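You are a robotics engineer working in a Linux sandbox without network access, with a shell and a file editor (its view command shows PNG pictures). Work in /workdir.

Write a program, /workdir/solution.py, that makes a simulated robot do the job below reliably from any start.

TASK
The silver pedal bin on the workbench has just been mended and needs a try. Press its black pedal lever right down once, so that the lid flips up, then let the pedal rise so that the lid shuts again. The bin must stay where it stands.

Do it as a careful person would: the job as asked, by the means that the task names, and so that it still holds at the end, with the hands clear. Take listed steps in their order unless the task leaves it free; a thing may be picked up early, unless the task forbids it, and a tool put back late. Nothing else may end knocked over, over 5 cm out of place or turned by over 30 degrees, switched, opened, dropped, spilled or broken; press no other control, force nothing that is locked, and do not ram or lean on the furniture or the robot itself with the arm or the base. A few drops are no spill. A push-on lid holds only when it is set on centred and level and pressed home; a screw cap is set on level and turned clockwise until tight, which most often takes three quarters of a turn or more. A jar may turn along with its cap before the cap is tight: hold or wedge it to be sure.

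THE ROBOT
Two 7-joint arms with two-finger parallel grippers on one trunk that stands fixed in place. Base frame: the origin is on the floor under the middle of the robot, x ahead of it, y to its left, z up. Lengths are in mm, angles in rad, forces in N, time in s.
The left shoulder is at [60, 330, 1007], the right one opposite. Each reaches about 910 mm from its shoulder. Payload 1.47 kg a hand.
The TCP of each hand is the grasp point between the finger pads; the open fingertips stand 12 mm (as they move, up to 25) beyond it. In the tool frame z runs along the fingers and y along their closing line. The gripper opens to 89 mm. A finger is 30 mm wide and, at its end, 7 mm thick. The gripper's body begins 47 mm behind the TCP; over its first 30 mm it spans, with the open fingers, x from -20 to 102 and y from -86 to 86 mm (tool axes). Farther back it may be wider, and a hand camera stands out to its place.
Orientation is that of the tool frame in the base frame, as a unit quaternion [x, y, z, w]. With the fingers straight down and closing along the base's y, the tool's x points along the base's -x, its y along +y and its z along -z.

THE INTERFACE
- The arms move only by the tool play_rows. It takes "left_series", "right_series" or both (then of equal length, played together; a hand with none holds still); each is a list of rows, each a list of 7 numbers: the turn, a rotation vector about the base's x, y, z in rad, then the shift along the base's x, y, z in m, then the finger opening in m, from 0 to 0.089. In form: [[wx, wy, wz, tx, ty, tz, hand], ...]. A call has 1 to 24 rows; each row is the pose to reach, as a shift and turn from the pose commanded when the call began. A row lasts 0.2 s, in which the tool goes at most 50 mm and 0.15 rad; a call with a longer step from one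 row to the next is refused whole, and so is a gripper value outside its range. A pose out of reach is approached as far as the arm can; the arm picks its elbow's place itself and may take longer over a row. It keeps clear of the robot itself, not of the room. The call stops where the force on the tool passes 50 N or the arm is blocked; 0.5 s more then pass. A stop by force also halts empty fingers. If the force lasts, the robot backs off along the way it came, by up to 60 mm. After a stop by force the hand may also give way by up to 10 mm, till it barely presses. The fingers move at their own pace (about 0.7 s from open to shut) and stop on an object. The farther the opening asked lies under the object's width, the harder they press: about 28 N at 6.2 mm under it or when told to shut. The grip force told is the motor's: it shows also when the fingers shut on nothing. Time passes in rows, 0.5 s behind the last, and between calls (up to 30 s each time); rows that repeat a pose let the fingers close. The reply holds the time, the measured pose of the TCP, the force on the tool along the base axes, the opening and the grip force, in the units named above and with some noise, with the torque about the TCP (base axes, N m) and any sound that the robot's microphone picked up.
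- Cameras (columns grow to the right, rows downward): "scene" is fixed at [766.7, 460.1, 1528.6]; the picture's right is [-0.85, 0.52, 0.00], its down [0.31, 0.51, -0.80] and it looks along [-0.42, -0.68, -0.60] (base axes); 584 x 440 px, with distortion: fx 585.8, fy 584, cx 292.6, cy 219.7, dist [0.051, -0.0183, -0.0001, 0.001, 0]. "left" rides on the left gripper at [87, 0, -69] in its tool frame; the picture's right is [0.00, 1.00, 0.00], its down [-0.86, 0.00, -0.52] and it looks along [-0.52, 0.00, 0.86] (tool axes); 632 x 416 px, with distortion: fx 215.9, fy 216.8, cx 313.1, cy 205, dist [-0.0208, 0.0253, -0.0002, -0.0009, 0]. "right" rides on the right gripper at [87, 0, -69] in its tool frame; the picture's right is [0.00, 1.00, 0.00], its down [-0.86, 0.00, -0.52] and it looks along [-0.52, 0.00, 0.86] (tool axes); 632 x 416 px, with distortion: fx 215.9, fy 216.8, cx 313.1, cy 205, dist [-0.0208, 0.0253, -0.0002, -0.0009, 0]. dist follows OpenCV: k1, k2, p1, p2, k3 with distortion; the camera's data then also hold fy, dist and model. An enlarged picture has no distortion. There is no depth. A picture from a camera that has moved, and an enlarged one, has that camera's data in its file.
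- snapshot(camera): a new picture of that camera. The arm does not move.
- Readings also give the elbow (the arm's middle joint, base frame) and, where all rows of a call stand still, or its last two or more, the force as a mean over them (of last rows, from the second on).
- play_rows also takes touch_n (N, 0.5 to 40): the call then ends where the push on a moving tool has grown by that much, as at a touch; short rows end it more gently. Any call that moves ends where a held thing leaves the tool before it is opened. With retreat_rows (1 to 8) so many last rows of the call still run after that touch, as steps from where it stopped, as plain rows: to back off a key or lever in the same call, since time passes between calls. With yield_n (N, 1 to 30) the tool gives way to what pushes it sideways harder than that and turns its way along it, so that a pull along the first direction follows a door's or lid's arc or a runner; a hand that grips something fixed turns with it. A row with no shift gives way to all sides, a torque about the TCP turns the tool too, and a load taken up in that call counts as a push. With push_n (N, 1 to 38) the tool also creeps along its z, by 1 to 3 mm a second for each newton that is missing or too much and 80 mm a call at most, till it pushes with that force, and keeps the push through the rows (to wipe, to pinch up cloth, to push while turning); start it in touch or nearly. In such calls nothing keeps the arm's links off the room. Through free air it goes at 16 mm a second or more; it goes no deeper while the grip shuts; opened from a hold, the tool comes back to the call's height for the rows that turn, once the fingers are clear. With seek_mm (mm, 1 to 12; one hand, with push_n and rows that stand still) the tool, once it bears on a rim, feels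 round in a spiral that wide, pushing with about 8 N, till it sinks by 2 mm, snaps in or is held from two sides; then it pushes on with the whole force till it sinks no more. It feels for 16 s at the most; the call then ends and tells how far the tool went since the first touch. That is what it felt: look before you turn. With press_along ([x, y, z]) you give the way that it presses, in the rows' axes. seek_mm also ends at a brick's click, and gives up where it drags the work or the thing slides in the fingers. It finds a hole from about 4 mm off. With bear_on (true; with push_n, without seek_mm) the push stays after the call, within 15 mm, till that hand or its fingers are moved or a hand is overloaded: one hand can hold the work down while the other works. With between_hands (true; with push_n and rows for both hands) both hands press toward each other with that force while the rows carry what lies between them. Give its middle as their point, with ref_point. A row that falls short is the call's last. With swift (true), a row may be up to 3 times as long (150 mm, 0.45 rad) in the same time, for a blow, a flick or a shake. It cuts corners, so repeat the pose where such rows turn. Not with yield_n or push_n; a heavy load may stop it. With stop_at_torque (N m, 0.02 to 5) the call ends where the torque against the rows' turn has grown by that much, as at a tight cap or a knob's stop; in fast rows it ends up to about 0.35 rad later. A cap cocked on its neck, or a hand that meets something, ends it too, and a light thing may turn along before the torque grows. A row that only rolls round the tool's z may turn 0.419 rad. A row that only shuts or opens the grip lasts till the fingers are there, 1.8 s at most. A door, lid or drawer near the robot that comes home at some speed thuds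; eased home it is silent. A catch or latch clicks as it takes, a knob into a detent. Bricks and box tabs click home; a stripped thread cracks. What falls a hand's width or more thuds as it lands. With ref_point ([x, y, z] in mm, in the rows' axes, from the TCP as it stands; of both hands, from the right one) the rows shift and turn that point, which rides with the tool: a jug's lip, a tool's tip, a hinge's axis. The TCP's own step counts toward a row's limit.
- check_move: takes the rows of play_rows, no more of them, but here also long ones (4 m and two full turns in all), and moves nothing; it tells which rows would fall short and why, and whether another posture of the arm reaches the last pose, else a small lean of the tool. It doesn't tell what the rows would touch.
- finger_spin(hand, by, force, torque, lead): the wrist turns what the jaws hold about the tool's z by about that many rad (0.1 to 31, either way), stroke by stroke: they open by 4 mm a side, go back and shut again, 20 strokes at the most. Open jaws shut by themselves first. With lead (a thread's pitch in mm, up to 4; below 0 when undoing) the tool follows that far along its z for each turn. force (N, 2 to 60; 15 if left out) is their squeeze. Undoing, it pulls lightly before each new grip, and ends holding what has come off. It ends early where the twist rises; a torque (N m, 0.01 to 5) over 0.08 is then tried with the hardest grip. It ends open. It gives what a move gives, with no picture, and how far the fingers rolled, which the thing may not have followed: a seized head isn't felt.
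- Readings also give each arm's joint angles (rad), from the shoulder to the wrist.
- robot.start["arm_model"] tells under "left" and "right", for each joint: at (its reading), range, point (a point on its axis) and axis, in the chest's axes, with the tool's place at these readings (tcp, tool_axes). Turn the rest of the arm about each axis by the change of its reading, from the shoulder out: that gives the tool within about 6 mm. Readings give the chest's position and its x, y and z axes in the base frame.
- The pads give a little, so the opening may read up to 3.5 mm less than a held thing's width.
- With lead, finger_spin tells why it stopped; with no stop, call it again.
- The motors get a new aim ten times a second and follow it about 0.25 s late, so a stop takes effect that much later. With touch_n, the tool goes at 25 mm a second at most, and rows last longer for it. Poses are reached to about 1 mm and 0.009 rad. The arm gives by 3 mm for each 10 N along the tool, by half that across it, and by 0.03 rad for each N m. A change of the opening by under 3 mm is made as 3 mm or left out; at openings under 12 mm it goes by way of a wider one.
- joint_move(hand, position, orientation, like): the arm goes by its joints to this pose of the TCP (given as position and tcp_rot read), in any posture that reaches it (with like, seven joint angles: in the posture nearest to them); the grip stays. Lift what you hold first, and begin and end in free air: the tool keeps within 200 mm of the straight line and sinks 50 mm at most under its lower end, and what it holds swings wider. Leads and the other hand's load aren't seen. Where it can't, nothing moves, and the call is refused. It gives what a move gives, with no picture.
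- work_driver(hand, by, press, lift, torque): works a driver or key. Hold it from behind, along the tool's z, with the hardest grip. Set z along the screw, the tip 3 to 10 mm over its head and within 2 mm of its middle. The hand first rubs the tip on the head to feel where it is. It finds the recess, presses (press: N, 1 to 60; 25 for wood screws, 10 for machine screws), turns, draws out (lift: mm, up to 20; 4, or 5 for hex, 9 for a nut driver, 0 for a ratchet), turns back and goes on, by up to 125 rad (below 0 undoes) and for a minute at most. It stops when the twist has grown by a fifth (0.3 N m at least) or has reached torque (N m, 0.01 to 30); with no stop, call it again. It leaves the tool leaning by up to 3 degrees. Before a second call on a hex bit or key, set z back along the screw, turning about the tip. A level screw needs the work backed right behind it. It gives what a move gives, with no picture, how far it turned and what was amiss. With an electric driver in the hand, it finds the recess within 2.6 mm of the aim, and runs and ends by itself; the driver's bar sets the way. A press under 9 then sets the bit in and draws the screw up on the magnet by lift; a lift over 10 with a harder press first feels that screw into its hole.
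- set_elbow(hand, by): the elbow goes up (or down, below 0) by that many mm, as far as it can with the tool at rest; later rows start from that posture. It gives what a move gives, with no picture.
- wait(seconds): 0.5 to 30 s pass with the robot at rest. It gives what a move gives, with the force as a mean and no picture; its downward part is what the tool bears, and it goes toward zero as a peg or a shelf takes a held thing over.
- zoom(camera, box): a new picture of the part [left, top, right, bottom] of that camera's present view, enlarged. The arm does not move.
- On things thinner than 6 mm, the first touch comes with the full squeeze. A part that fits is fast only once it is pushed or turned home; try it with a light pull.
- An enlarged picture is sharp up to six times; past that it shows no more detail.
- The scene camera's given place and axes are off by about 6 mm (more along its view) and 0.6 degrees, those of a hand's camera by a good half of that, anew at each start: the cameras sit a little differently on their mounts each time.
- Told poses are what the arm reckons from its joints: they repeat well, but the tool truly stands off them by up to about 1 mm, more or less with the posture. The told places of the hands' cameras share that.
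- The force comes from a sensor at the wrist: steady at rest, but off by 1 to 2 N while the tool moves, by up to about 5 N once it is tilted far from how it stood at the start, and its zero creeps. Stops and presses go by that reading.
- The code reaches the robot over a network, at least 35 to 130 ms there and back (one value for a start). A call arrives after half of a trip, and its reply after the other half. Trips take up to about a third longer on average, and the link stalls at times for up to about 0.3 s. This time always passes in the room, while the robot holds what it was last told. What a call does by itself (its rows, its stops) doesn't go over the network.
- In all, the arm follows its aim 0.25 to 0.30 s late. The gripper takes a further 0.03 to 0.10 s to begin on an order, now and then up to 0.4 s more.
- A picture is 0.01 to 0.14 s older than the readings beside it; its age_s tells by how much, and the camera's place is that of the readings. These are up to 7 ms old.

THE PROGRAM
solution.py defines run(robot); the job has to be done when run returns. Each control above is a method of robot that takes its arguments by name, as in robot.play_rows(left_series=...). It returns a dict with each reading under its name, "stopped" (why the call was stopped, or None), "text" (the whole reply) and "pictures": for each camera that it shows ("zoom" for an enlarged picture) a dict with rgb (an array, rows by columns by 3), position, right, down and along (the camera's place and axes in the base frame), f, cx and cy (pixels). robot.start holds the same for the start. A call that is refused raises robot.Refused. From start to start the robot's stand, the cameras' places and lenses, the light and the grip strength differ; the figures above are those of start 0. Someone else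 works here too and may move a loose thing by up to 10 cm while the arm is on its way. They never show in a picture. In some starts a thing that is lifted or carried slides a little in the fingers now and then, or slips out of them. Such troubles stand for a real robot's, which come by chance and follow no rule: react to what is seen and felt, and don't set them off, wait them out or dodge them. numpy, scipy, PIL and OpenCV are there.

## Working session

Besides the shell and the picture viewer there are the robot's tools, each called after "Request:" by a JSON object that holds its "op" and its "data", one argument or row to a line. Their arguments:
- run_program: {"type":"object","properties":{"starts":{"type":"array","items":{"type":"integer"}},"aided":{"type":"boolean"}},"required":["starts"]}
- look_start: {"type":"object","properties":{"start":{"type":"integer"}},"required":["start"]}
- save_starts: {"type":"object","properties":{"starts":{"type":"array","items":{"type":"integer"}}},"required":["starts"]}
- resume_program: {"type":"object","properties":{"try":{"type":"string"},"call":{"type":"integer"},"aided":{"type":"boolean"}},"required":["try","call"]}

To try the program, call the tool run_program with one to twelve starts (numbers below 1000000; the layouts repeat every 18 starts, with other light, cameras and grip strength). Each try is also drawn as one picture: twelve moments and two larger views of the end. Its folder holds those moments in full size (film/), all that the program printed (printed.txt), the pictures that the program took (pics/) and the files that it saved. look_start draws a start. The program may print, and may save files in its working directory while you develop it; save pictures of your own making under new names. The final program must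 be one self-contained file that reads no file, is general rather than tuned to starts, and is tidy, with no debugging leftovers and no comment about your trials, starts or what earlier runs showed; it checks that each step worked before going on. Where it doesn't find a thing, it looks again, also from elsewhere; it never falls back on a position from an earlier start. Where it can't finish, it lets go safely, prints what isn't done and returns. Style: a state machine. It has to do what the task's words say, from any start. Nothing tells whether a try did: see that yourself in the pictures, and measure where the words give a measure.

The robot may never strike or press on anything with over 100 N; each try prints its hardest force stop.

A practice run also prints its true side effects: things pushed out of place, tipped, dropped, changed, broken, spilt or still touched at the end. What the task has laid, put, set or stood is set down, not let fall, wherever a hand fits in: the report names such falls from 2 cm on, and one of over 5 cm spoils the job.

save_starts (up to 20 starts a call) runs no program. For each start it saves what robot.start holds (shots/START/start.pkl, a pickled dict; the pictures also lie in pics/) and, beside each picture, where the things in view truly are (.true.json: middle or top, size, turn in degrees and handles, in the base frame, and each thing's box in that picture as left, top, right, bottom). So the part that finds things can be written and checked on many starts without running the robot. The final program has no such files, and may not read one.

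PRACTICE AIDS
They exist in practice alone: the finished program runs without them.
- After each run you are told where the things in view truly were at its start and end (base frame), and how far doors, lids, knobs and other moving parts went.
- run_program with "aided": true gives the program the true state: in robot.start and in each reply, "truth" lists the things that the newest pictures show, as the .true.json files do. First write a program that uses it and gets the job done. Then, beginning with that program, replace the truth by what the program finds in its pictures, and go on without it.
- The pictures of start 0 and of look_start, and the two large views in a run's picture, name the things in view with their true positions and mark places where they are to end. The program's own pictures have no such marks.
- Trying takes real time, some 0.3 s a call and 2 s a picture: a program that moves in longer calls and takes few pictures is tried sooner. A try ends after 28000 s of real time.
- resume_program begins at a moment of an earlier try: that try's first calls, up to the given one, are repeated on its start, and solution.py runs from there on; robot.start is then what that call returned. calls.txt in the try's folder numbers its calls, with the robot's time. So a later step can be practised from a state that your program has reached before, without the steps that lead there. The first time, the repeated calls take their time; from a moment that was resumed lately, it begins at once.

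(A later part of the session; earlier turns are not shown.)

```bash
cd /workdir; python3 -c "
import pickle,json,numpy as np
for s in range(18):
    d=pickle.load(open(f'shots/{s}/start.pkl','rb'))
    t=json.load(open(f'shots/{s}/pics/000_left.true.json'))['things'][0]
    print(s,t['centre'],t['axis'],d['left_position'],d['right_position'],d['pictures']['scene']['position'],d['pictures']['left']['f'],d['pictures']['left']['rgb'].shape)
"; nproc; python3 -c "import cv2,scipy;print(cv2.__version__,scipy.__version__)"
```

```text
0 [655.0, -30.0, 939.0] [0.0, -1.0, 0.0] [366.0, 138.6, 1152.2] [362.2, -148.8, 1223.8] [ 766.7  460.1 1528.6] 215.9 (416, 632, 3)
1 [605.0, 20.0, 939.0] [0.0, -1.0, 0.0] [343.4, 188.7, 1230.6] [361.7, -149.2, 1183.2] [ 789.4  413.5 1575.5] 215.9 (416, 632, 3)
2 [555.0, -30.0, 939.0] [0.0, -1.0, 0.0] [378.6, 102.7, 1228.4] [342.6, -188.7, 1130.1] [ 655.2 -378.2 1601.3] 215.9 (416, 632, 3)
3 [655.0, -30.0, 939.0] [0.0, -1.0, 0.0] [375.0, 113.9, 1205.3] [364.6, -141.4, 1184.2] [ 730.6  509.1 1432.3] 215.9 (416, 632, 3)
4 [605.0, 20.0, 939.0] [0.0, -1.0, 0.0] [351.1, 173.8, 1217.0] [354.1, -167.9, 1187.3] [ 793.6 -295.3 1629.5] 215.9 (416, 632, 3)
5 [555.0, -30.0, 939.0] [0.0, -1.0, 0.0] [371.8, 122.8, 1153.9] [361.3, -149.2, 1174.2] [ 708.   315.1 1569.4] 215.9 (416, 632, 3)
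6 [655.0, -30.0, 939.0] [0.0, -1.0, 0.0] [378.9, 99.1, 1215.0] [361.7, -150.1, 1168.1] [ 670.6  327.3 1628.4] 215.9 (416, 632, 3)
7 [605.0, 20.0, 939.0] [0.0, -1.0, 0.0] [357.9, 159.8, 1198.1] [367.6, -134.2, 1190.7] [ 662.2 -530.8 1422.7] 215.9 (416, 632, 3)
8 [555.0, -30.0, 939.0] [0.0, -1.0, 0.0] [372.7, 119.0, 1131.4] [357.8, -158.1, 1196.6] [ 699.5  387.2 1509.4] 215.9 (416, 632, 3)
9 [655.0, -30.0, 939.0] [0.0, -1.0, 0.0] [374.8, 111.9, 1125.3] [337.0, -200.1, 1140.4] [ 684.4  404.9 1555.4] 215.9 (416, 632, 3)
10 [605.0, 20.0, 939.0] [0.0, -1.0, 0.0] [368.6, 132.4, 1143.3] [365.2, -141.6, 1220.1] [ 745.8 -401.2 1551.5] 215.9 (416, 632, 3)
11 [555.0, -30.0, 939.0] [0.0, -1.0, 0.0] [364.9, 143.1, 1144.8] [335.7, -201.6, 1196.6] [ 673.1  353.8 1579.1] 215.9 (416, 632, 3)
12 [655.0, -30.0, 939.0] [0.0, -1.0, 0.0] [371.3, 123.8, 1148.1] [362.0, -147.9, 1194.2] [ 719.6 -562.7 1407.6] 215.9 (416, 632, 3)
13 [605.0, 20.0, 939.0] [0.0, -1.0, 0.0] [338.6, 196.2, 1127.3] [358.3, -158.0, 1156.5] [ 663.5  377.4 1623. ] 215.9 (416, 632, 3)
14 [555.0, -30.0, 939.0] [0.0, -1.0, 0.0] [366.1, 137.6, 1145.4] [366.6, -138.0, 1194.6] [ 780.3  294.7 1545.2] 215.9 (416, 632, 3)
15 [605.0, 20.0, 939.0] [0.0, -1.0, 0.0] [343.2, 188.4, 1147.7] [361.0, -151.8, 1145.6] [ 563.1  426.4 1610.7] 215.9 (416, 632, 3)
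16 [555.0, -30.0, 939.0] [0.0, -1.0, 0.0] [375.7, 110.0, 1173.8] [341.9, -191.0, 1228.7] [ 741.4  423.8 1451.1] 215.9 (416, 632, 3)
17 [555.0, -30.0, 939.0] [0.0, -1.0, 0.0] [364.9, 141.5, 1189.3] [354.2, -166.4, 1204.7] [ 717.3  401.3 1500.4] 215.9 (416, 632, 3)
2
4.12.0 1.16.1
```

View /workdir/pics/m_scene0.png

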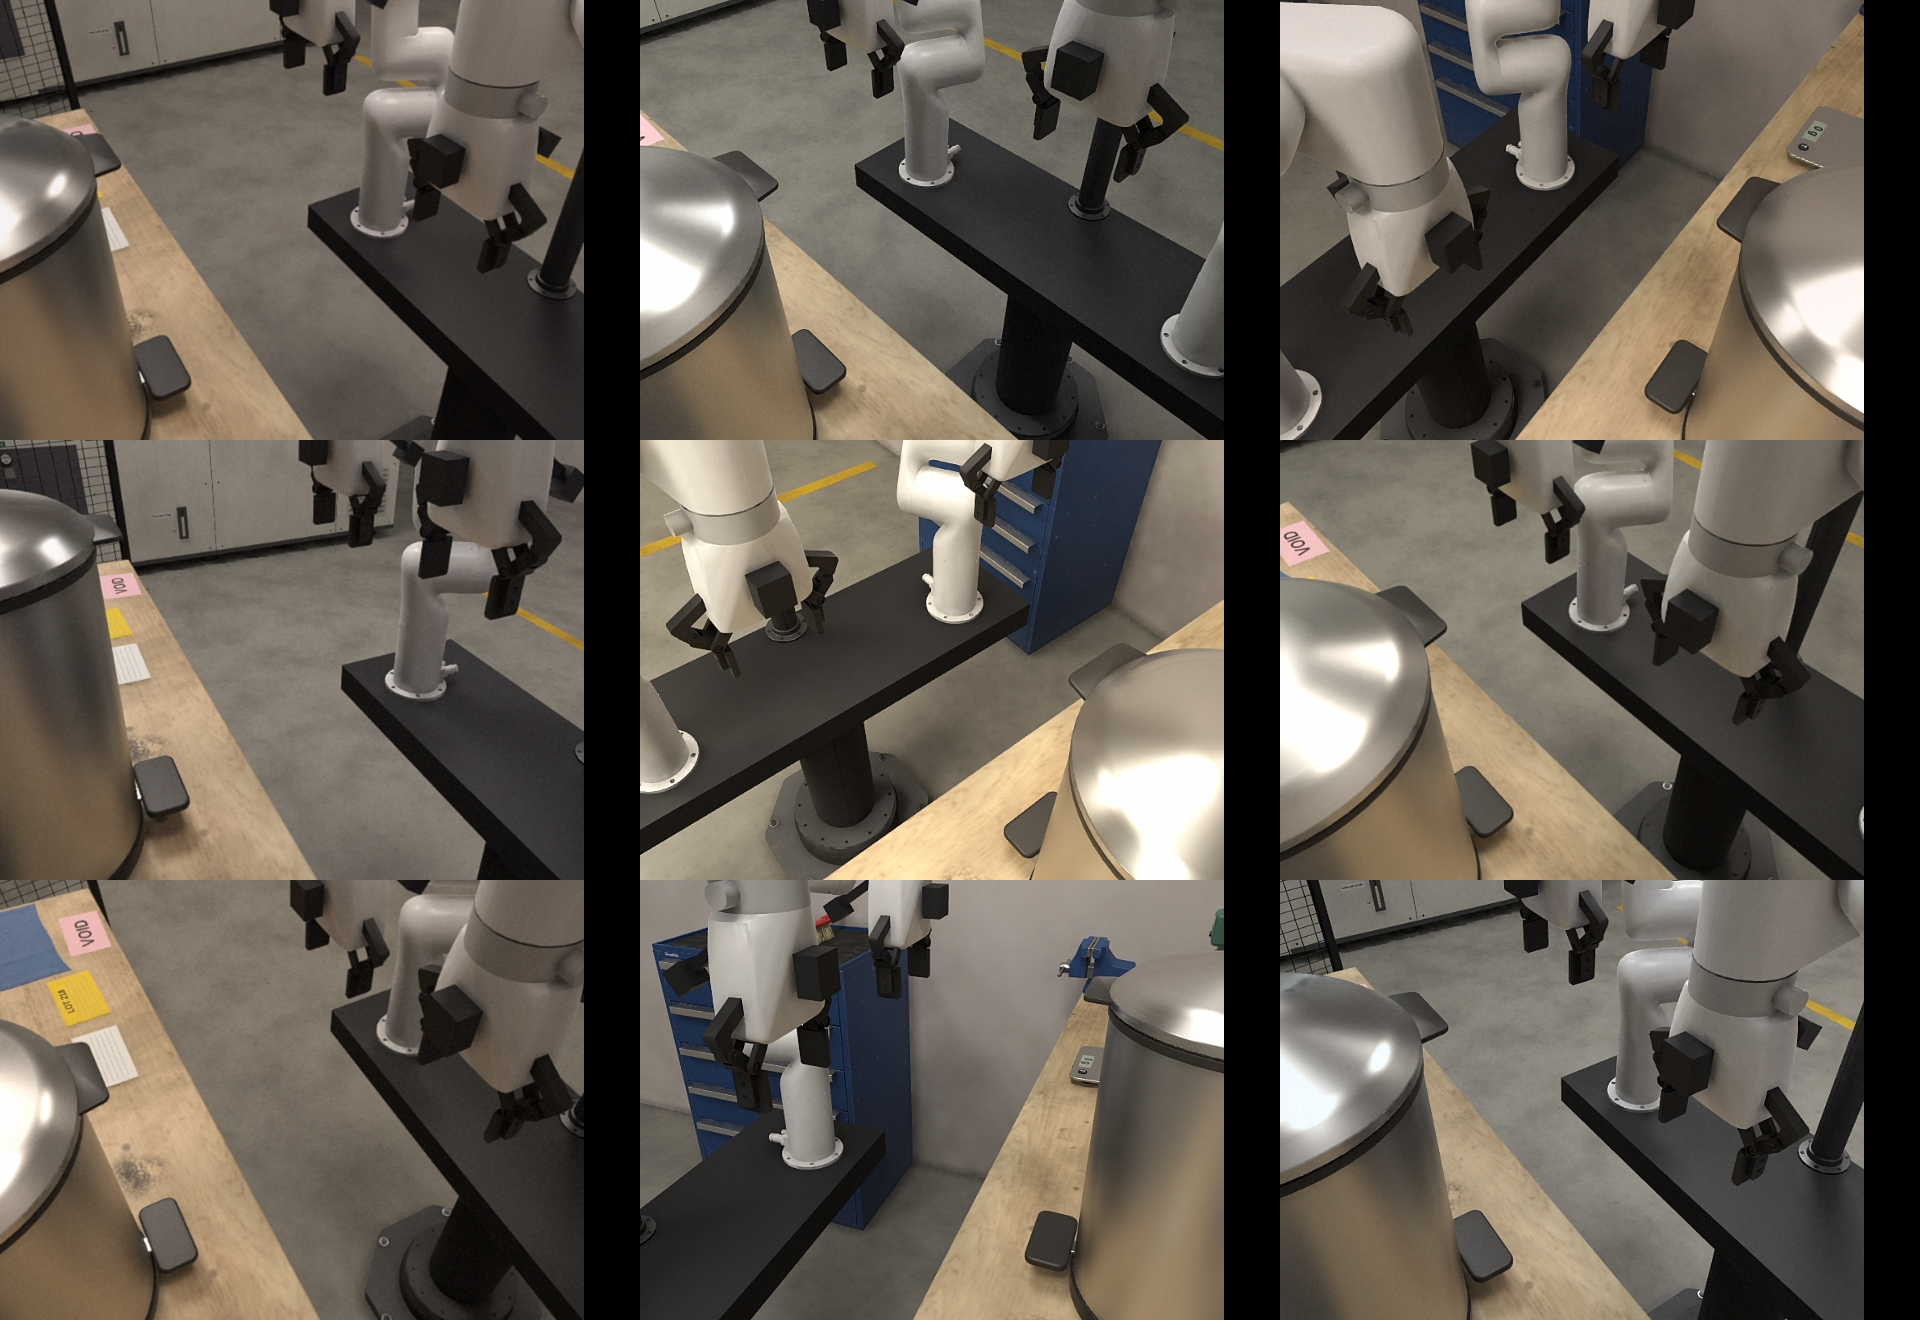

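View /workdir/pics/m_right0.png

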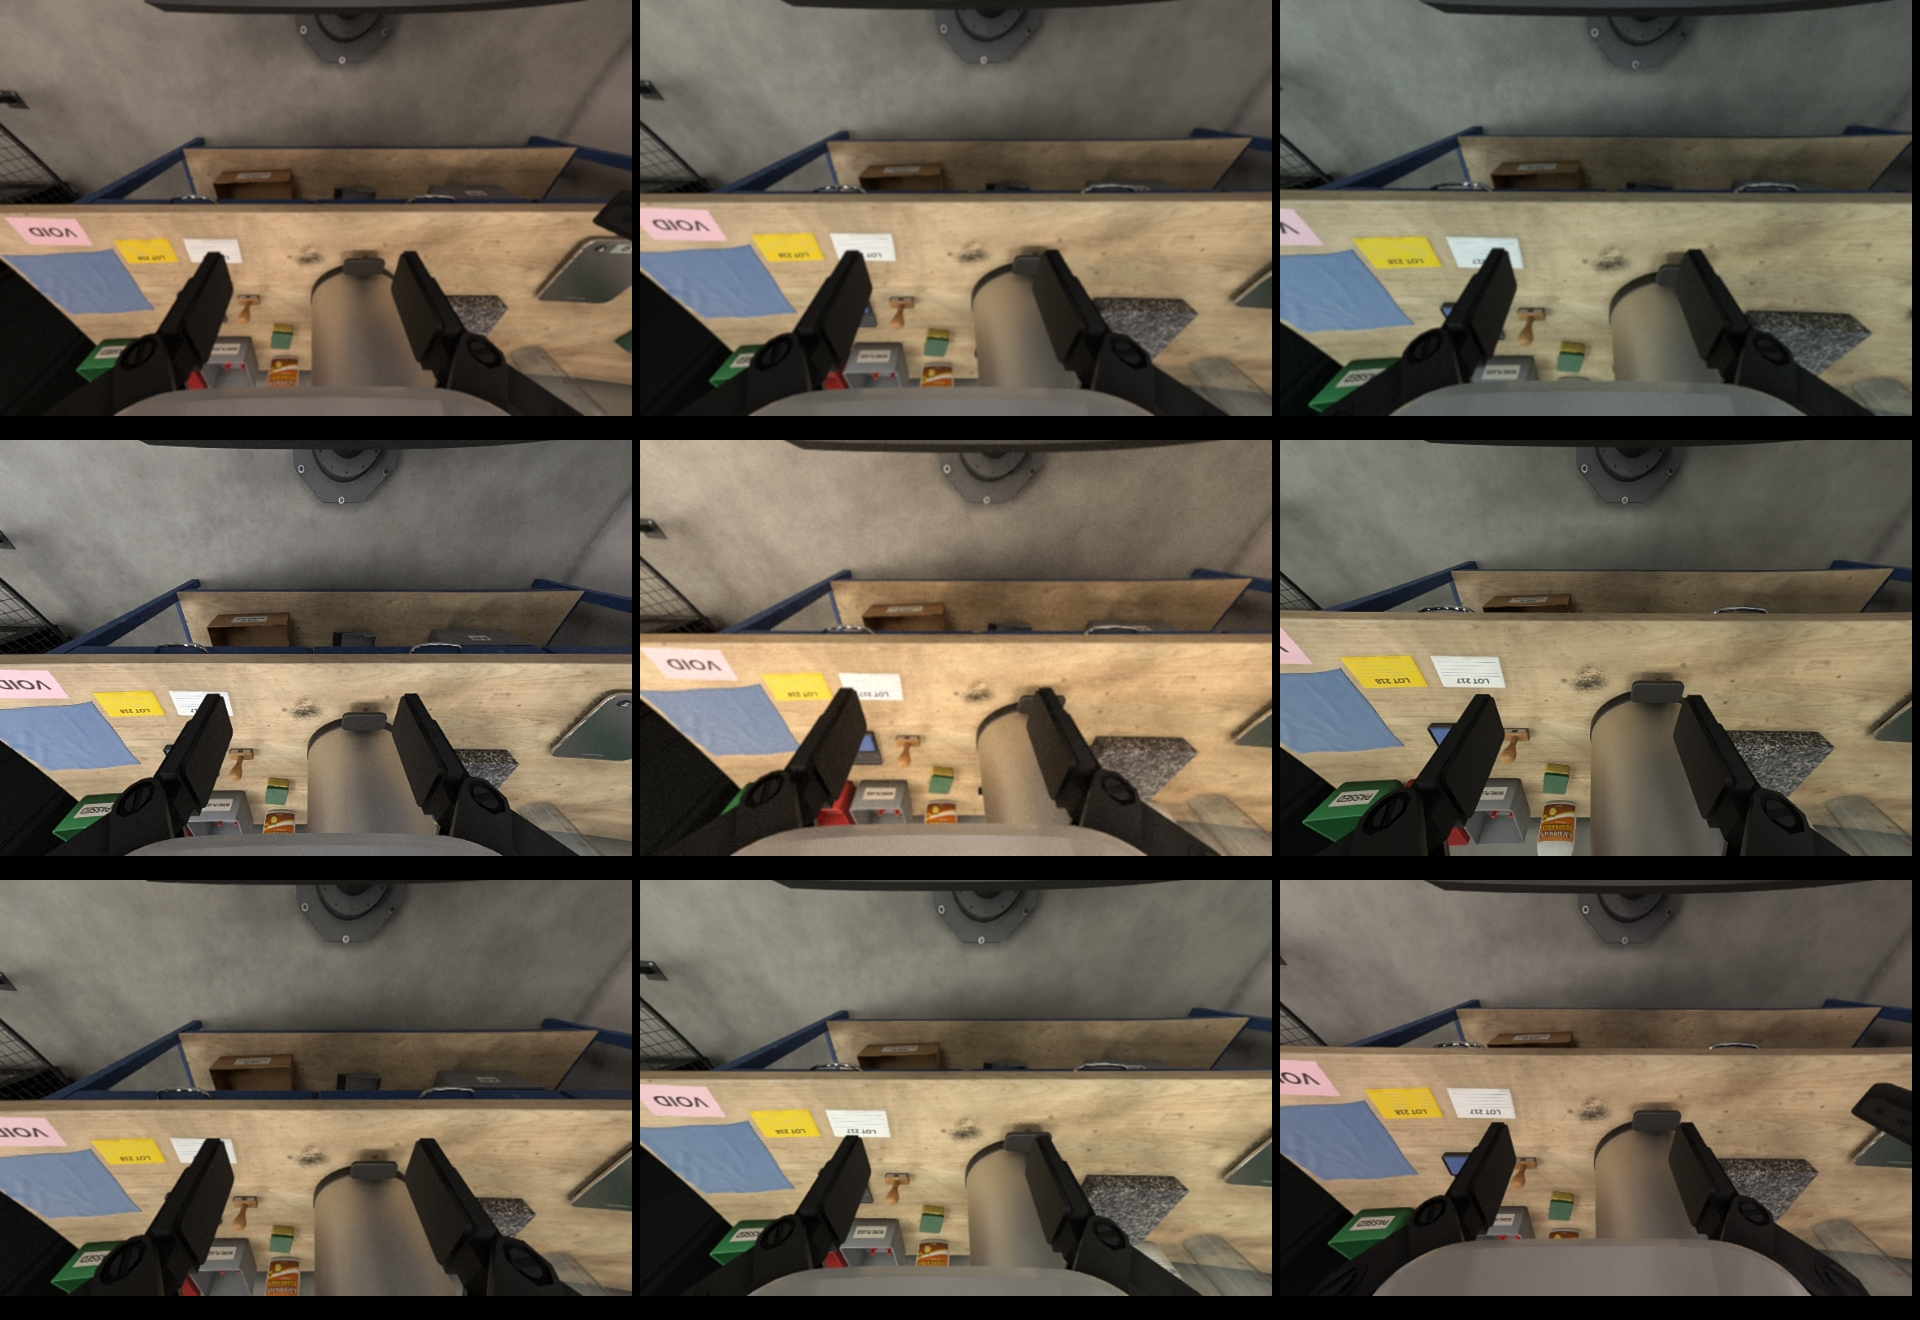

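```bash
cd /workdir; cat > geo.py <<'E'
import pickle,json,numpy as np,cv2
def proj(p,X):
    X=np.atleast_2d(np.asarray(X,float))-np.asarray(p['position'])
    x=X@np.asarray(p['right']);y=X@np.asarray(p['down']);z=X@np.asarray(p['along'])
    x=x/z;y=y/z
    k=p.get('dist')
    if k is not None:
        r=x*x+y*y; s=1+k[0]*r+k[1]*r*r+k[4]*r**3
        x,y=x*s+2*k[2]*x*y+k[3]*(r+2*x*x), y*s+k[2]*(r+2*y*y)+2*k[3]*x*y
    return np.c_[p['cx']+p['f']*x,p['cy']+p.get('fy',p['f'])*y]
E
python3 -c "
from geo import *
from PIL import Image
out=[]
for s in [0,1,2,7,4,8]:
    d=pickle.load(open(f'shots/{s}/start.pkl','rb'));p=d['pictures']['scene']
    h='left' if p['position'][1]>0 else 'right'
    T=np.array(d[h+'_position'])
    im=cv2.resize(p['rgb'],None,fx=2,fy=2,interpolation=cv2.INTER_CUBIC)
    im=(255*(im/255.)**0.6).astype(np.uint8)
    def L(a,b,c):
        u=(proj(p,[T+a,T+b])+.5)*2-.5
        cv2.line(im,tuple(u[0].astype(int)),tuple(u[1].astype(int)),c,1)
    for y in (-18,18):
        L([70,y,80],[70,y,122],(255,0,0));L([70,y,80],[30,y,80],(255,0,0));L([70,y,122],[30,y,122],(255,0,0))
    L([70,-18,80],[70,18,80],(255,0,0));L([70,-18,122],[70,18,122],(255,0,0))
    L([0,0,0],[0,0,150],(0,255,0))
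    c=(proj(p,T+[0,0,70])[0]*2).astype(int)
    im=cv2.copyMakeBorder(im,300,300,300,300,0)
    out.append(im[c[1]+50:c[1]+550,c[0]+50:c[0]+550])
Image.fromarray(np.vstack([np.hstack(out[:3]),np.hstack(out[3:])])).save('pics/grip.png')
"
```

```text
(no output)
```

View /workdir/pics/grip.png

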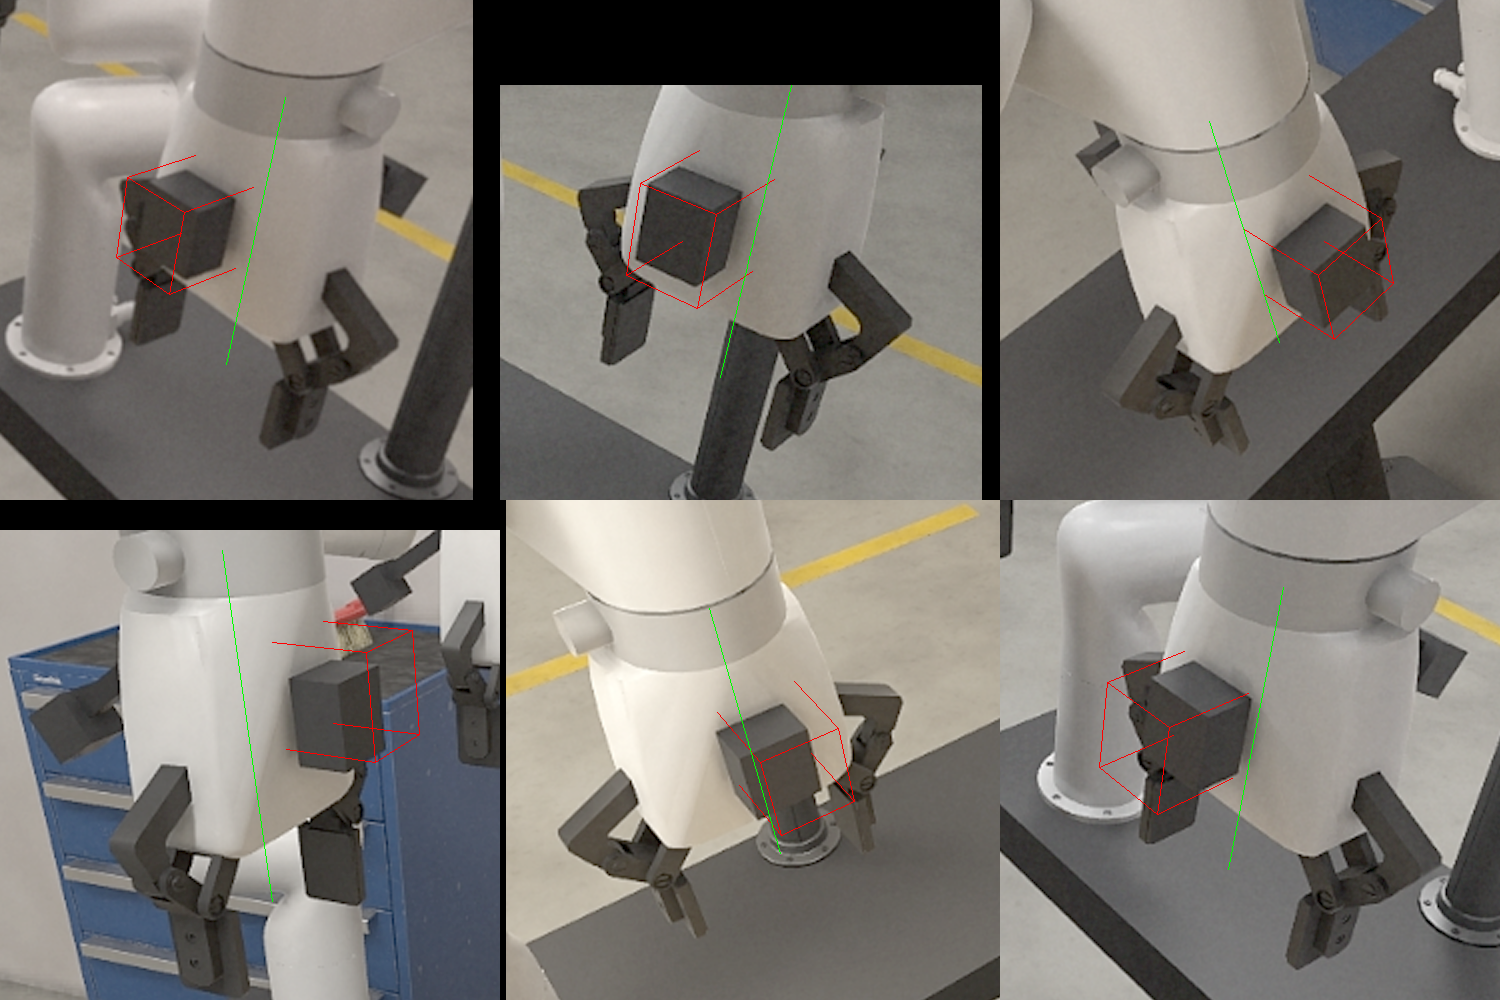

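```bash
cd /workdir; cat > solution.py <<'E'
import numpy as np, pickle
from scipy.spatial.transform import Rotation as R
DOWN=R.from_quat([0,1,0,0])
def lean(t,yaw=0): return R.from_euler('z',yaw,degrees=True)*R.from_euler('y',-t,degrees=True)*DOWN
def run(robot):
    st={'r':robot.start}; log=[]
    ped=[t for t in robot.start['truth'] if t['name']=='pedal'][0] if isinstance(robot.start['truth'],list) else None
    print(robot.start['truth'])
    P=np.array(ped['centre'],float)
    def rows(h,pos,rot,w,n=None):
        r=st['r'];p0=np.array(r[h+'_position']);r0=R.from_quat(r[h+'_tcp_rot'])
        d=(np.array(pos)-p0)/1000;v=(rot*r0.inv()).as_rotvec()
        m=int(np.ceil(max(np.linalg.norm(d)/.035,np.linalg.norm(v)/.11,1)))
        n=n or m
        return [[*(v*k/n),*(d*k/n),w] for k in range(1,n+1)]
    def show(r):
        print(r['time'],r['right_position'],r['right_wrist_force'],r['stopped'],[(t['name'],t.get('now'),t['centre']) for t in r.get('truth',[]) if 'pedal' in t['name']], list(r['pictures']))
    def go(**k):
        n=max(len(rows(h,*v)) for h,v in k.items())
        r=robot.play_rows(**{h+'_series':rows(h,*v,n=n) for h,v in k.items()});st['r']=r;show(r);return r
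    def snap(c,tag):
        r=robot.snapshot(camera=c);log.append((tag,c,r['pictures'][c]));show(r)
    r=go(left=([370,260,1280],lean(50,-35),.089),right=([P[0]-200,P[1]-60,1130],lean(15),.089))
    print(r['text'])
    for c in('left','right','scene'):snap(c,'survey')
    T=lean(35)
    tip=T.apply([15,0,25])
    C=np.array([P[0]-10,P[1],944.])
    go(right=(C-tip+[-60,0,100],T,0));snap('right','standoff')
    r=go(right=(C-tip+[0,0,40],T,0));snap('right','hover');snap('scene','hover');snap('left','hover')
    print(r['text'])
    r=robot.wait(seconds=.5);show(r)
    r=robot.play_rows(right_series=[[0,0,0,0,0,-.005*k,0] for k in range(1,11)],touch_n=2.5);show(r);print(r['text'])
    r=robot.wait(seconds=.5);show(r)
    for i in range(16):
        r=robot.play_rows(right_series=[[0,0,0,0,0,-.003,0]]*3);show(r)
        if i%3==2: snap('left','p%d'%i)
        if r['right_wrist_force'][2]>35 or r['stopped']:break
    print(r['text'])
    for c in('left','right','scene'):snap(c,'down')
    r=robot.play_rows(right_series=[[0,0,0,0,0,.003*k,0] for k in range(1,25)]);show(r);print(r['text']);st['r']=r
    for c in('left','right','scene'):snap(c,'up')
    go(right=(C-tip+[-100,0,120],T,0))
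    pickle.dump(log,open('log.pkl','wb'))
E
```

```text
(no output)
```

Request:
{"op": "run_program", "data": {
  "starts": [2],
  "aided": true
}}

```text
start 2: the program crashed; ended at 3 s after 2 calls; force stops 0; side effects: none; picture: runs/003_start2/film.png
truly, at the start (base frame, mm): pedal middle [555.0, -30.0, 939.0], turned to -0.0 degrees (shut 0.0, open 6.0); pedal bin lid middle [704.0, -30.0, 1263.0], turned to -0.0 degrees (shut 0.0, open 94.0); index card middle [540.0, -390.0, 901.0], turned -91.0 degrees; pedal bin middle [705.0, -30.0, 1072.0], turned -90.0 degrees
truly, at the end (base frame, mm): pedal middle [555.0, -30.0, 939.0], turned to -0.0 degrees (shut 0.0, open 6.0); pedal bin lid middle [704.0, -30.0, 1263.0], turned to -0.0 degrees (shut 0.0, open 94.0); pedal bin middle [705.0, -30.0, 1072.0], turned -90.0 degrees; index card middle [540.0, -390.0, 901.0], turned -91.0 degrees
truly, parts that move: pedal turns from 0 (shut) to 6 (open) degrees: -0 at the start, -0 to -0 on the way, -0 at the end; pedal bin lid turns from 0 (shut) to 94 (open) degrees: -0 at the start, -0 to -0 on the way, -0 at the end
: 'turns', 'axis': [0.0, -1.0, 0.0], 'pivot': [800.0, -30.0, 936.0], 'now': -0.0, 'shut_open': [0.0, 6.0]}, {'name': 'pedal bin lid', 'centre': [704.0, -30.0, 1263.0], 'handles': [[568.0, -30.0, 1251.0]], 'moves': 'turns', 'axis': [0.0, 1.0, 0.0], 'pivot': [830.0, -30.0, 1249.0], 'now': -0.0, 'shut_open': [0.0, 94.0]}, {'name': 'index card', 'centre': [540.0, -390.0, 901.0], 'size': [127.0, 76.0, 2.0], 'yaw': -91.0, 'tilt': 0, 'foot_top_z': [900.0, 902.0]}, {'name': 'pedal bin', 'centre': [705.0, -30.0, 1072.0], 'size': [250.0, 250.0, 345.0], 'yaw': -90.0, 'tilt': 0, 'foot_top_z': [900.0, 1245.0]}]
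2.8 [354.5, -89.5, 1130.2] [0.0, -0.2, -0.1] None [('pedal', -0.0, [555.0, -30.0, 939.0]), ('pedal bin lid', -0.0, [704.0, -30.0, 1263.0]), ('pedal bin', None, [705.0, -30.0, 1072.0])] []
time: 2.8
left_position: [370.1, 259.6, 1279.9]
left_tcp_rot: [0.272, 0.864, -0.127, 0.404]
left_wrist_force: [-0.2, 0.0, 0.3]
left_torque: [0.01, 0.0, 0.02]
left_gripper_width: 88.8
left_grasp_force: 0.0
left_joint angles: [1.087, -1.194, -0.389, 2.225, -0.518, 1.178, -3.014]
left_elbow: [-40.0, 565.0, 1160.1]
right_position: [354.5, -89.5, 1130.2]
right_tcp_rot: [-0.001, 0.992, 0.0, 0.129]
right_wrist_force: [0.0, -0.2, -0.1]
right_torque: [0.02, 0.01, 0.01]
right_gripper_width: 88.8
right_grasp_force: 0.2
right_joint angles: [1.147, -0.49, -0.255, 2.073, -0.326, 1.391, -2.199]
right_elbow: [34.0, -420.2, 1289.0]
left joints allow a turn about the tool's z of: [0.349, -6.283]
right joints allow a turn about the tool's z of: [6.283, -1.571]
chest position: [-0.1, -0.1, 1007.0]
chest axes: [[1.0, 0.0, 0.0], [0.0, 1.0, 0.0], [0.0, 0.0, 1.0]]
Traceback (most recent call last):
  File "solution.py", line 25, in run
    for c in('left','right','scene'):snap(c,'survey')
                                     ~~~~^^^^^^^^^^^^
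  File "solution.py", line 22, in snap
    r=robot.snapshot(camera=c);log.append((tag,c,r['pictures'][c]));show(r)
                                                                    ~~~~^^^
  File "solution.py", line 17, in show
    print(r['time'],r['right_position'],r['right_wrist_force'],r['stopped'],[(t['name'],t.get('now'),t['centre']) for t in r.get('truth',[]) if 'pedal' in t['name']], list(r['pictures']))
          ~^^^^^^^^
KeyError: 'time'
```

```bash
cd /workdir; sed -i "s/log.append((tag,c,r\['pictures'\]\[c\]));show(r)/log.append((tag,c,r['pictures'][c]));print(tag,c,[(t['name'],t.get('now'),t['centre']) for t in r.get('truth',[]) if 'pedal' in t['name']])/; s/^    print(robot.start\['truth'\])//; s/,\[(t\['name'\],t.get('now'),t\['centre'\]) for t in r.get('truth',\[\]) if 'pedal' in t\['name'\]\], list(r\['pictures'\]))/,[t.get('now') for t in r.get('truth',[]) if 'pedal' in t['name']])/" solution.py; grep -n print solution.py
```

```text
17:        print(r['time'],r['right_position'],r['right_wrist_force'],r['stopped'],[t.get('now') for t in r.get('truth',[]) if 'pedal' in t['name']])
22:        r=robot.snapshot(camera=c);log.append((tag,c,r['pictures'][c]));print(tag,c,[(t['name'],t.get('now'),t['centre']) for t in r.get('truth',[]) if 'pedal' in t['name']])
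24:    print(r['text'])
31:    print(r['text'])
33:    r=robot.play_rows(right_series=[[0,0,0,0,0,-.005*k,0] for k in range(1,11)],touch_n=2.5);show(r);print(r['text'])
39:    print(r['text'])
41:    r=robot.play_rows(right_series=[[0,0,0,0,0,.003*k,0] for k in range(1,25)]);show(r);print(r['text']);st['r']=r
```

Request:
{"op": "run_program", "data": {
  "starts": [2],
  "aided": true
}}

```text
start 2: the program ran to its end; ended at 41 s after 42 calls; force stops 0; side effects: none; picture: runs/004_start2/film.png
truly, at the start (base frame, mm): pedal middle [555.0, -30.0, 939.0], turned to -0.0 degrees (shut 0.0, open 6.0); pedal bin lid middle [704.0, -30.0, 1263.0], turned to -0.0 degrees (shut 0.0, open 94.0); index card middle [540.0, -390.0, 901.0], turned -91.0 degrees; pedal bin middle [705.0, -30.0, 1072.0], turned -90.0 degrees
truly, at the end (base frame, mm): pedal middle [555.0, -30.0, 939.0], turned to -0.0 degrees (shut 0.0, open 6.0); pedal bin middle [705.0, -30.0, 1072.0], turned -90.0 degrees; pedal bin lid middle [704.0, -30.0, 1263.0], turned to -0.0 degrees (shut 0.0, open 94.0); index card middle [540.0, -390.0, 901.0], turned -91.0 degrees; middle workbench drawer middle [668.0, 170.0, 776.0], slid to 0.0 (shut 0.0, open 515.0); rubber stamp middle [720.0, -330.0, 939.0], turned -90.0 degrees
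truly, parts that move: pedal turns from 0 (shut) to 6 (open) degrees: -0 at the start, -0 to 6.5 on the way, -0 at the end; pedal bin lid turns from 0 (shut) to 94 (open) degrees: -0 at the start, -0 to 38.8 on the way, -0 at the end; middle workbench drawer slides from 0 (shut) to 515 (open) mm: 0 at the start, 0 to 0 on the way, 0 at the end
280.3]
left_tcp_rot: [0.272, 0.865, -0.125, 0.404]
left_wrist_force: [-0.5, -0.1, 0.5]
left_mean force: [-0.37, 0.05, 0.34]
left_torque: [0.04, -0.01, 0.03]
left_gripper_width: 88.8
left_grasp_force: 0.0
left_joint angles: [1.087, -1.19, -0.389, 2.222, -0.518, 1.182, -3.016]
left_elbow: [-40.1, 563.9, 1161.0]
right_position: [543.7, -29.8, 943.2]
right_tcp_rot: [0.002, 0.952, 0.003, 0.307]
right_wrist_force: [-7.6, -7.4, 26.9]
right_mean force: [-7.77, -7.54, 26.9]
right_torque: [-0.23, 0.22, -0.02]
right_gripper_width: 0.0
right_grasp_force: 18.1
right_joint angles: [0.955, 0.11, -0.351, 2.176, -0.763, 0.443, -1.892]
right_elbow: [122.0, -274.0, 1293.0]
right joints allow a turn about the tool's z of: [6.283, -1.222]
chest position: [-0.5, -0.4, 1006.9]
chest axes: [[1.0, 0.0, 0.0007], [0.0, 1.0, 0.0002], [-0.0007, -0.0002, 1.0]]
down left [('pedal', 6.5, [556.0, -30.0, 911.0]), ('pedal bin', None, [705.0, -30.0, 1072.0])]
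down right [('pedal', 6.5, [556.0, -30.0, 911.0]), ('pedal bin', None, [705.0, -30.0, 1072.0])]
down scene [('pedal', 6.5, [556.0, -30.0, 911.0]), ('pedal bin', None, [705.0, -30.0, 1072.0])]
38.5 [542.8, -29.6, 996.8] [0.2, 0.3, 0.0] None [-0.0, None, -0.0]
time: 38.5
left_position: [370.2, 259.7, 1280.0]
left_tcp_rot: [0.273, 0.865, -0.126, 0.403]
left_wrist_force: [-0.3, 0.0, 0.4]
left_torque: [0.02, -0.01, 0.02]
left_gripper_width: 88.8
left_grasp_force: 0.0
left_joint angles: [1.087, -1.19, -0.389, 2.222, -0.518, 1.182, -3.016]
left_elbow: [-40.1, 563.9, 1161.0]
right_position: [542.8, -29.6, 996.8]
right_tcp_rot: [-0.001, 0.953, -0.001, 0.302]
right_wrist_force: [0.2, 0.3, 0.0]
right_torque: [-0.04, 0.04, -0.02]
right_gripper_width: 0.0
right_grasp_force: 18.0
right_joint angles: [0.946, 0.026, -0.311, 2.115, -0.648, 0.59, -2.033]
right_elbow: [107.1, -292.7, 1299.1]
right joints allow a turn about the tool's z of: [5.061, -0.873]
chest position: [-0.1, 0.1, 1007.0]
chest axes: [[1.0, 0.0, 0.0], [0.0, 1.0, 0.0], [0.0, 0.0, 1.0]]
heard: thud
up left [('pedal', -0.0, [555.0, -30.0, 939.0]), ('pedal bin', None, [705.0, -30.0, 1072.0]), ('pedal bin lid', -0.0, [704.0, -30.0, 1263.0])]
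up right [('pedal', -0.0, [555.0, -30.0, 939.0]), ('pedal bin', None, [705.0, -30.0, 1072.0]), ('pedal bin lid', -0.0, [704.0, -30.0, 1263.0])]
up scene [('pedal', -0.0, [555.0, -30.0, 939.0]), ('pedal bin', None, [705.0, -30.0, 1072.0]), ('pedal bin lid', -0.0, [704.0, -30.0, 1263.0])]
40.5 [442.7, -30.1, 1092.9] [0.2, 0.3, 0.2] None [-0.0, None, -0.0]
```

```bash
cd /workdir; grep -v -E '^(left_|right_|chest|right joints|left joints)' runs/004_start2/printed.txt | cut -c1-200; ls runs/004_start2 runs/004_start2/pics | tr '\n' ' '
```

```text
2.8 [354.5, -89.9, 1129.9] [-0.1, -0.2, -0.1] None [-0.0, -0.0, None]
time: 2.8
survey left [('pedal', -0.0, [555.0, -30.0, 939.0]), ('pedal bin lid', -0.0, [704.0, -30.0, 1263.0]), ('pedal bin', None, [705.0, -30.0, 1072.0])]
survey right [('pedal', -0.0, [555.0, -30.0, 939.0]), ('pedal bin lid', -0.0, [704.0, -30.0, 1263.0]), ('pedal bin', None, [705.0, -30.0, 1072.0])]
survey scene [('pedal', -0.0, [555.0, -30.0, 939.0]), ('pedal bin lid', -0.0, [704.0, -30.0, 1263.0]), ('pedal bin', None, [705.0, -30.0, 1072.0])]
4.8 [483.2, -30.3, 1072.0] [0.2, 0.3, 0.2] None [-0.0, None, -0.0]
standoff right [('pedal', -0.0, [555.0, -30.0, 939.0]), ('pedal bin', None, [705.0, -30.0, 1072.0]), ('pedal bin lid', -0.0, [704.0, -30.0, 1263.0])]
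6.2 [543.4, -29.5, 1014.4] [0.1, 0.2, 0.4] None [-0.0, None, -0.0]
hover right [('pedal', -0.0, [555.0, -30.0, 939.0]), ('pedal bin', None, [705.0, -30.0, 1072.0]), ('pedal bin lid', -0.0, [704.0, -30.0, 1263.0])]
hover scene [('pedal', -0.0, [555.0, -30.0, 939.0]), ('pedal bin', None, [705.0, -30.0, 1072.0]), ('pedal bin lid', -0.0, [704.0, -30.0, 1263.0])]
hover left [('pedal', -0.0, [555.0, -30.0, 939.0]), ('pedal bin', None, [705.0, -30.0, 1072.0]), ('pedal bin lid', -0.0, [704.0, -30.0, 1263.0])]
time: 6.2
7.7 [543.4, -29.5, 1014.1] [0.1, 0.1, 0.1] None [-0.0, None, -0.0]
10.5 [543.8, -29.5, 972.6] [0.1, 0.2, 0.8] stopped in row 10 (right hand): the force on the tool changed by as much as was asked; the commanded pose now lies on the row's line, as far along as the too
time: 10.5
stopped in row 10 (right hand): the force on the tool changed by as much as was asked; the commanded pose now lies on the row's line, as far along as the tool got
11.6 [542.9, -30.1, 972.7] [0.3, 0.0, 0.3] None [-0.0, None, -0.0]
12.9 [542.9, -30.0, 972.6] [-0.9, -1.1, 4.5] None [0.0, None, -0.0]
14.2 [542.9, -30.0, 972.5] [-2.5, -2.3, 8.7] None [0.0, None, -0.0]
15.4 [542.9, -30.0, 972.4] [-3.9, -3.6, 13.0] None [0.0, None, 0.0]
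p2 left [('pedal', 0.0, [555.0, -30.0, 939.0]), ('pedal bin', None, [705.0, -30.0, 1072.0]), ('pedal bin lid', 0.0, [704.0, -30.0, 1263.0])]
16.8 [542.9, -30.0, 970.1] [-4.1, -3.8, 13.8] None [0.5, None, 5.6]
18.1 [542.9, -29.8, 967.3] [-3.9, -3.6, 13.5] None [1.2, None, 12.1]
19.4 [542.9, -30.0, 963.9] [-3.8, -3.7, 12.9] None [1.9, None, 20.2]
p5 left [('pedal', 1.9, [555.0, -30.0, 931.0]), ('pedal bin', None, [705.0, -30.0, 1072.0]), ('pedal bin lid', 20.3, [717.0, -30.0, 1306.0])]
20.8 [543.0, -30.0, 960.2] [-3.4, -3.5, 12.0] None [2.8, None, 28.9]
22.0 [543.1, -30.0, 955.9] [-2.9, -3.0, 10.8] None [3.7, None, 38.8]
23.3 [543.4, -29.8, 952.3] [-2.5, -2.6, 9.5] None [4.5, None]
p8 left [('pedal', 4.6, [556.0, -30.0, 919.0]), ('pedal bin', None, [705.0, -30.0, 1072.0])]
24.7 [543.4, -29.8, 948.1] [-1.8, -2.3, 7.9] None [5.5, None]
26.0 [543.8, -29.8, 944.4] [-1.2, -1.9, 6.4] None [6.3, None]
27.3 [543.8, -29.8, 943.5] [-0.5, -2.5, 9.6] None [6.5, None]
p11 left [('pedal', 6.5, [556.0, -30.0, 911.0]), ('pedal bin', None, [705.0, -30.0, 1072.0])]
28.7 [543.8, -29.8, 943.4] [-4.8, -4.4, 14.5] None [6.5, None]
29.9 [543.7, -29.8, 943.3] [-4.3, -4.5, 18.2] None [6.5, None]
31.2 [543.8, -29.8, 943.3] [-8.0, -7.3, 23.3] None [6.5, None]
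p14 left [('pedal', 6.5, [556.0, -30.0, 911.0]), ('pedal bin', None, [705.0, -30.0, 1072.0])]
32.6 [543.7, -29.8, 943.2] [-7.6, -7.4, 26.9] None [6.5, None]
time: 32.6
down left [('pedal', 6.5, [556.0, -30.0, 911.0]), ('pedal bin', None, [705.0, -30.0, 1072.0])]
down right [('pedal', 6.5, [556.0, -30.0, 911.0]), ('pedal bin', None, [705.0, -30.0, 1072.0])]
down scene [('pedal', 6.5, [556.0, -30.0, 911.0]), ('pedal bin', None, [705.0, -30.0, 1072.0])]
38.5 [542.8, -29.6, 996.8] [0.2, 0.3, 0.0] None [-0.0, None, -0.0]
time: 38.5
heard: thud
up left [('pedal', -0.0, [555.0, -30.0, 939.0]), ('pedal bin', None, [705.0, -30.0, 1072.0]), ('pedal bin lid', -0.0, [704.0, -30.0, 1263.0])]
up right [('pedal', -0.0, [555.0, -30.0, 939.0]), ('pedal bin', None, [705.0, -30.0, 1072.0]), ('pedal bin lid', -0.0, [704.0, -30.0, 1263.0])]
up scene [('pedal', -0.0, [555.0, -30.0, 939.0]), ('pedal bin', None, [705.0, -30.0, 1072.0]), ('pedal bin lid', -0.0, [704.0, -30.0, 1263.0])]
40.5 [442.7, -30.1, 1092.9] [0.2, 0.3, 0.2] None [-0.0, None, -0.0]
runs/004_start2: calls.txt film film.png log.pkl pics printed.txt solution.py  runs/004_start2/pics: 000_left.json 000_left.png 000_right.json 000_right.png 000_scene.json 000_scene.png 002_left.json 002_left.png 003_right.json 003_right.png 004_scene.json 004_scene.png 006_right.json 006_right.png 008_right.json 008_right.png 009_scene.json 009_scene.png 010_left.json 010_left.png 018_left.json 018_left.png 023_left.json 023_left.png 028_left.json 028_left.png 033_left.json 033_left.png 037_left.json 037_left.png 040_left.json 040_left.png 041_right.json 041_right.png 042_scene.json 042_scene.png 045_left.json 045_left.png 046_right.json 046_right.png 047_scene.json 047_scene.png 
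```

View /workdir/runs/004_start2/film.png

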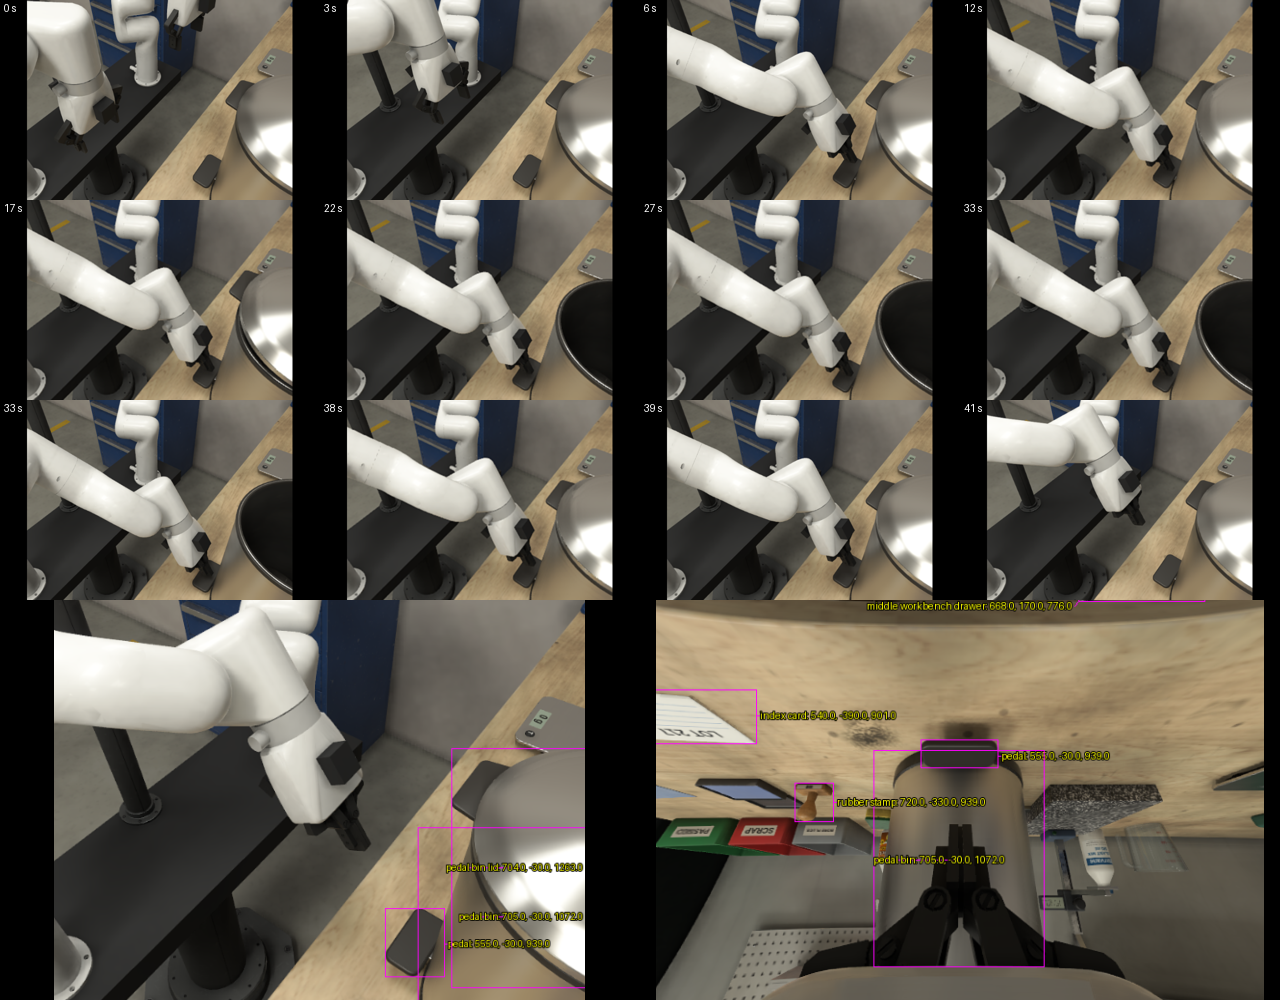

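```bash
cd /workdir; cat > mont.py <<'E'
import sys
from PIL import Image
out=sys.argv[1];cols=int(sys.argv[2]);fs=sys.argv[3:]
ims=[Image.open(f).convert('RGB') for f in fs]
w=max(i.width for i in ims);h=max(i.height for i in ims)
M=Image.new('RGB',(w*cols,h*((len(ims)+cols-1)//cols)))
for i,im in enumerate(ims): M.paste(im,((i%cols)*w,(i//cols)*h))
M.save(out)
E
cd runs/004_start2/pics; python3 ../../../mont.py ../../../pics/a.png 3 002_left.png 028_left.png 040_left.png 003_right.png 006_right.png 008_right.png 041_right.png 046_right.png 042_scene.png; cat ../calls.txt | head -20
```

```text
1 2.8 s play_rows
2 2.9 s snapshot
3 3.0 s snapshot
4 3.2 s snapshot
5 4.8 s play_rows
6 5.0 s snapshot
7 6.2 s play_rows
8 6.4 s snapshot
9 6.5 s snapshot
10 6.6 s snapshot
11 7.7 s wait
12 10.5 s play_rows
13 11.6 s wait
14 12.9 s play_rows
15 14.2 s play_rows
16 15.4 s play_rows
17 15.5 s snapshot
18 16.8 s play_rows
19 18.1 s play_rows
20 19.4 s play_rows
```

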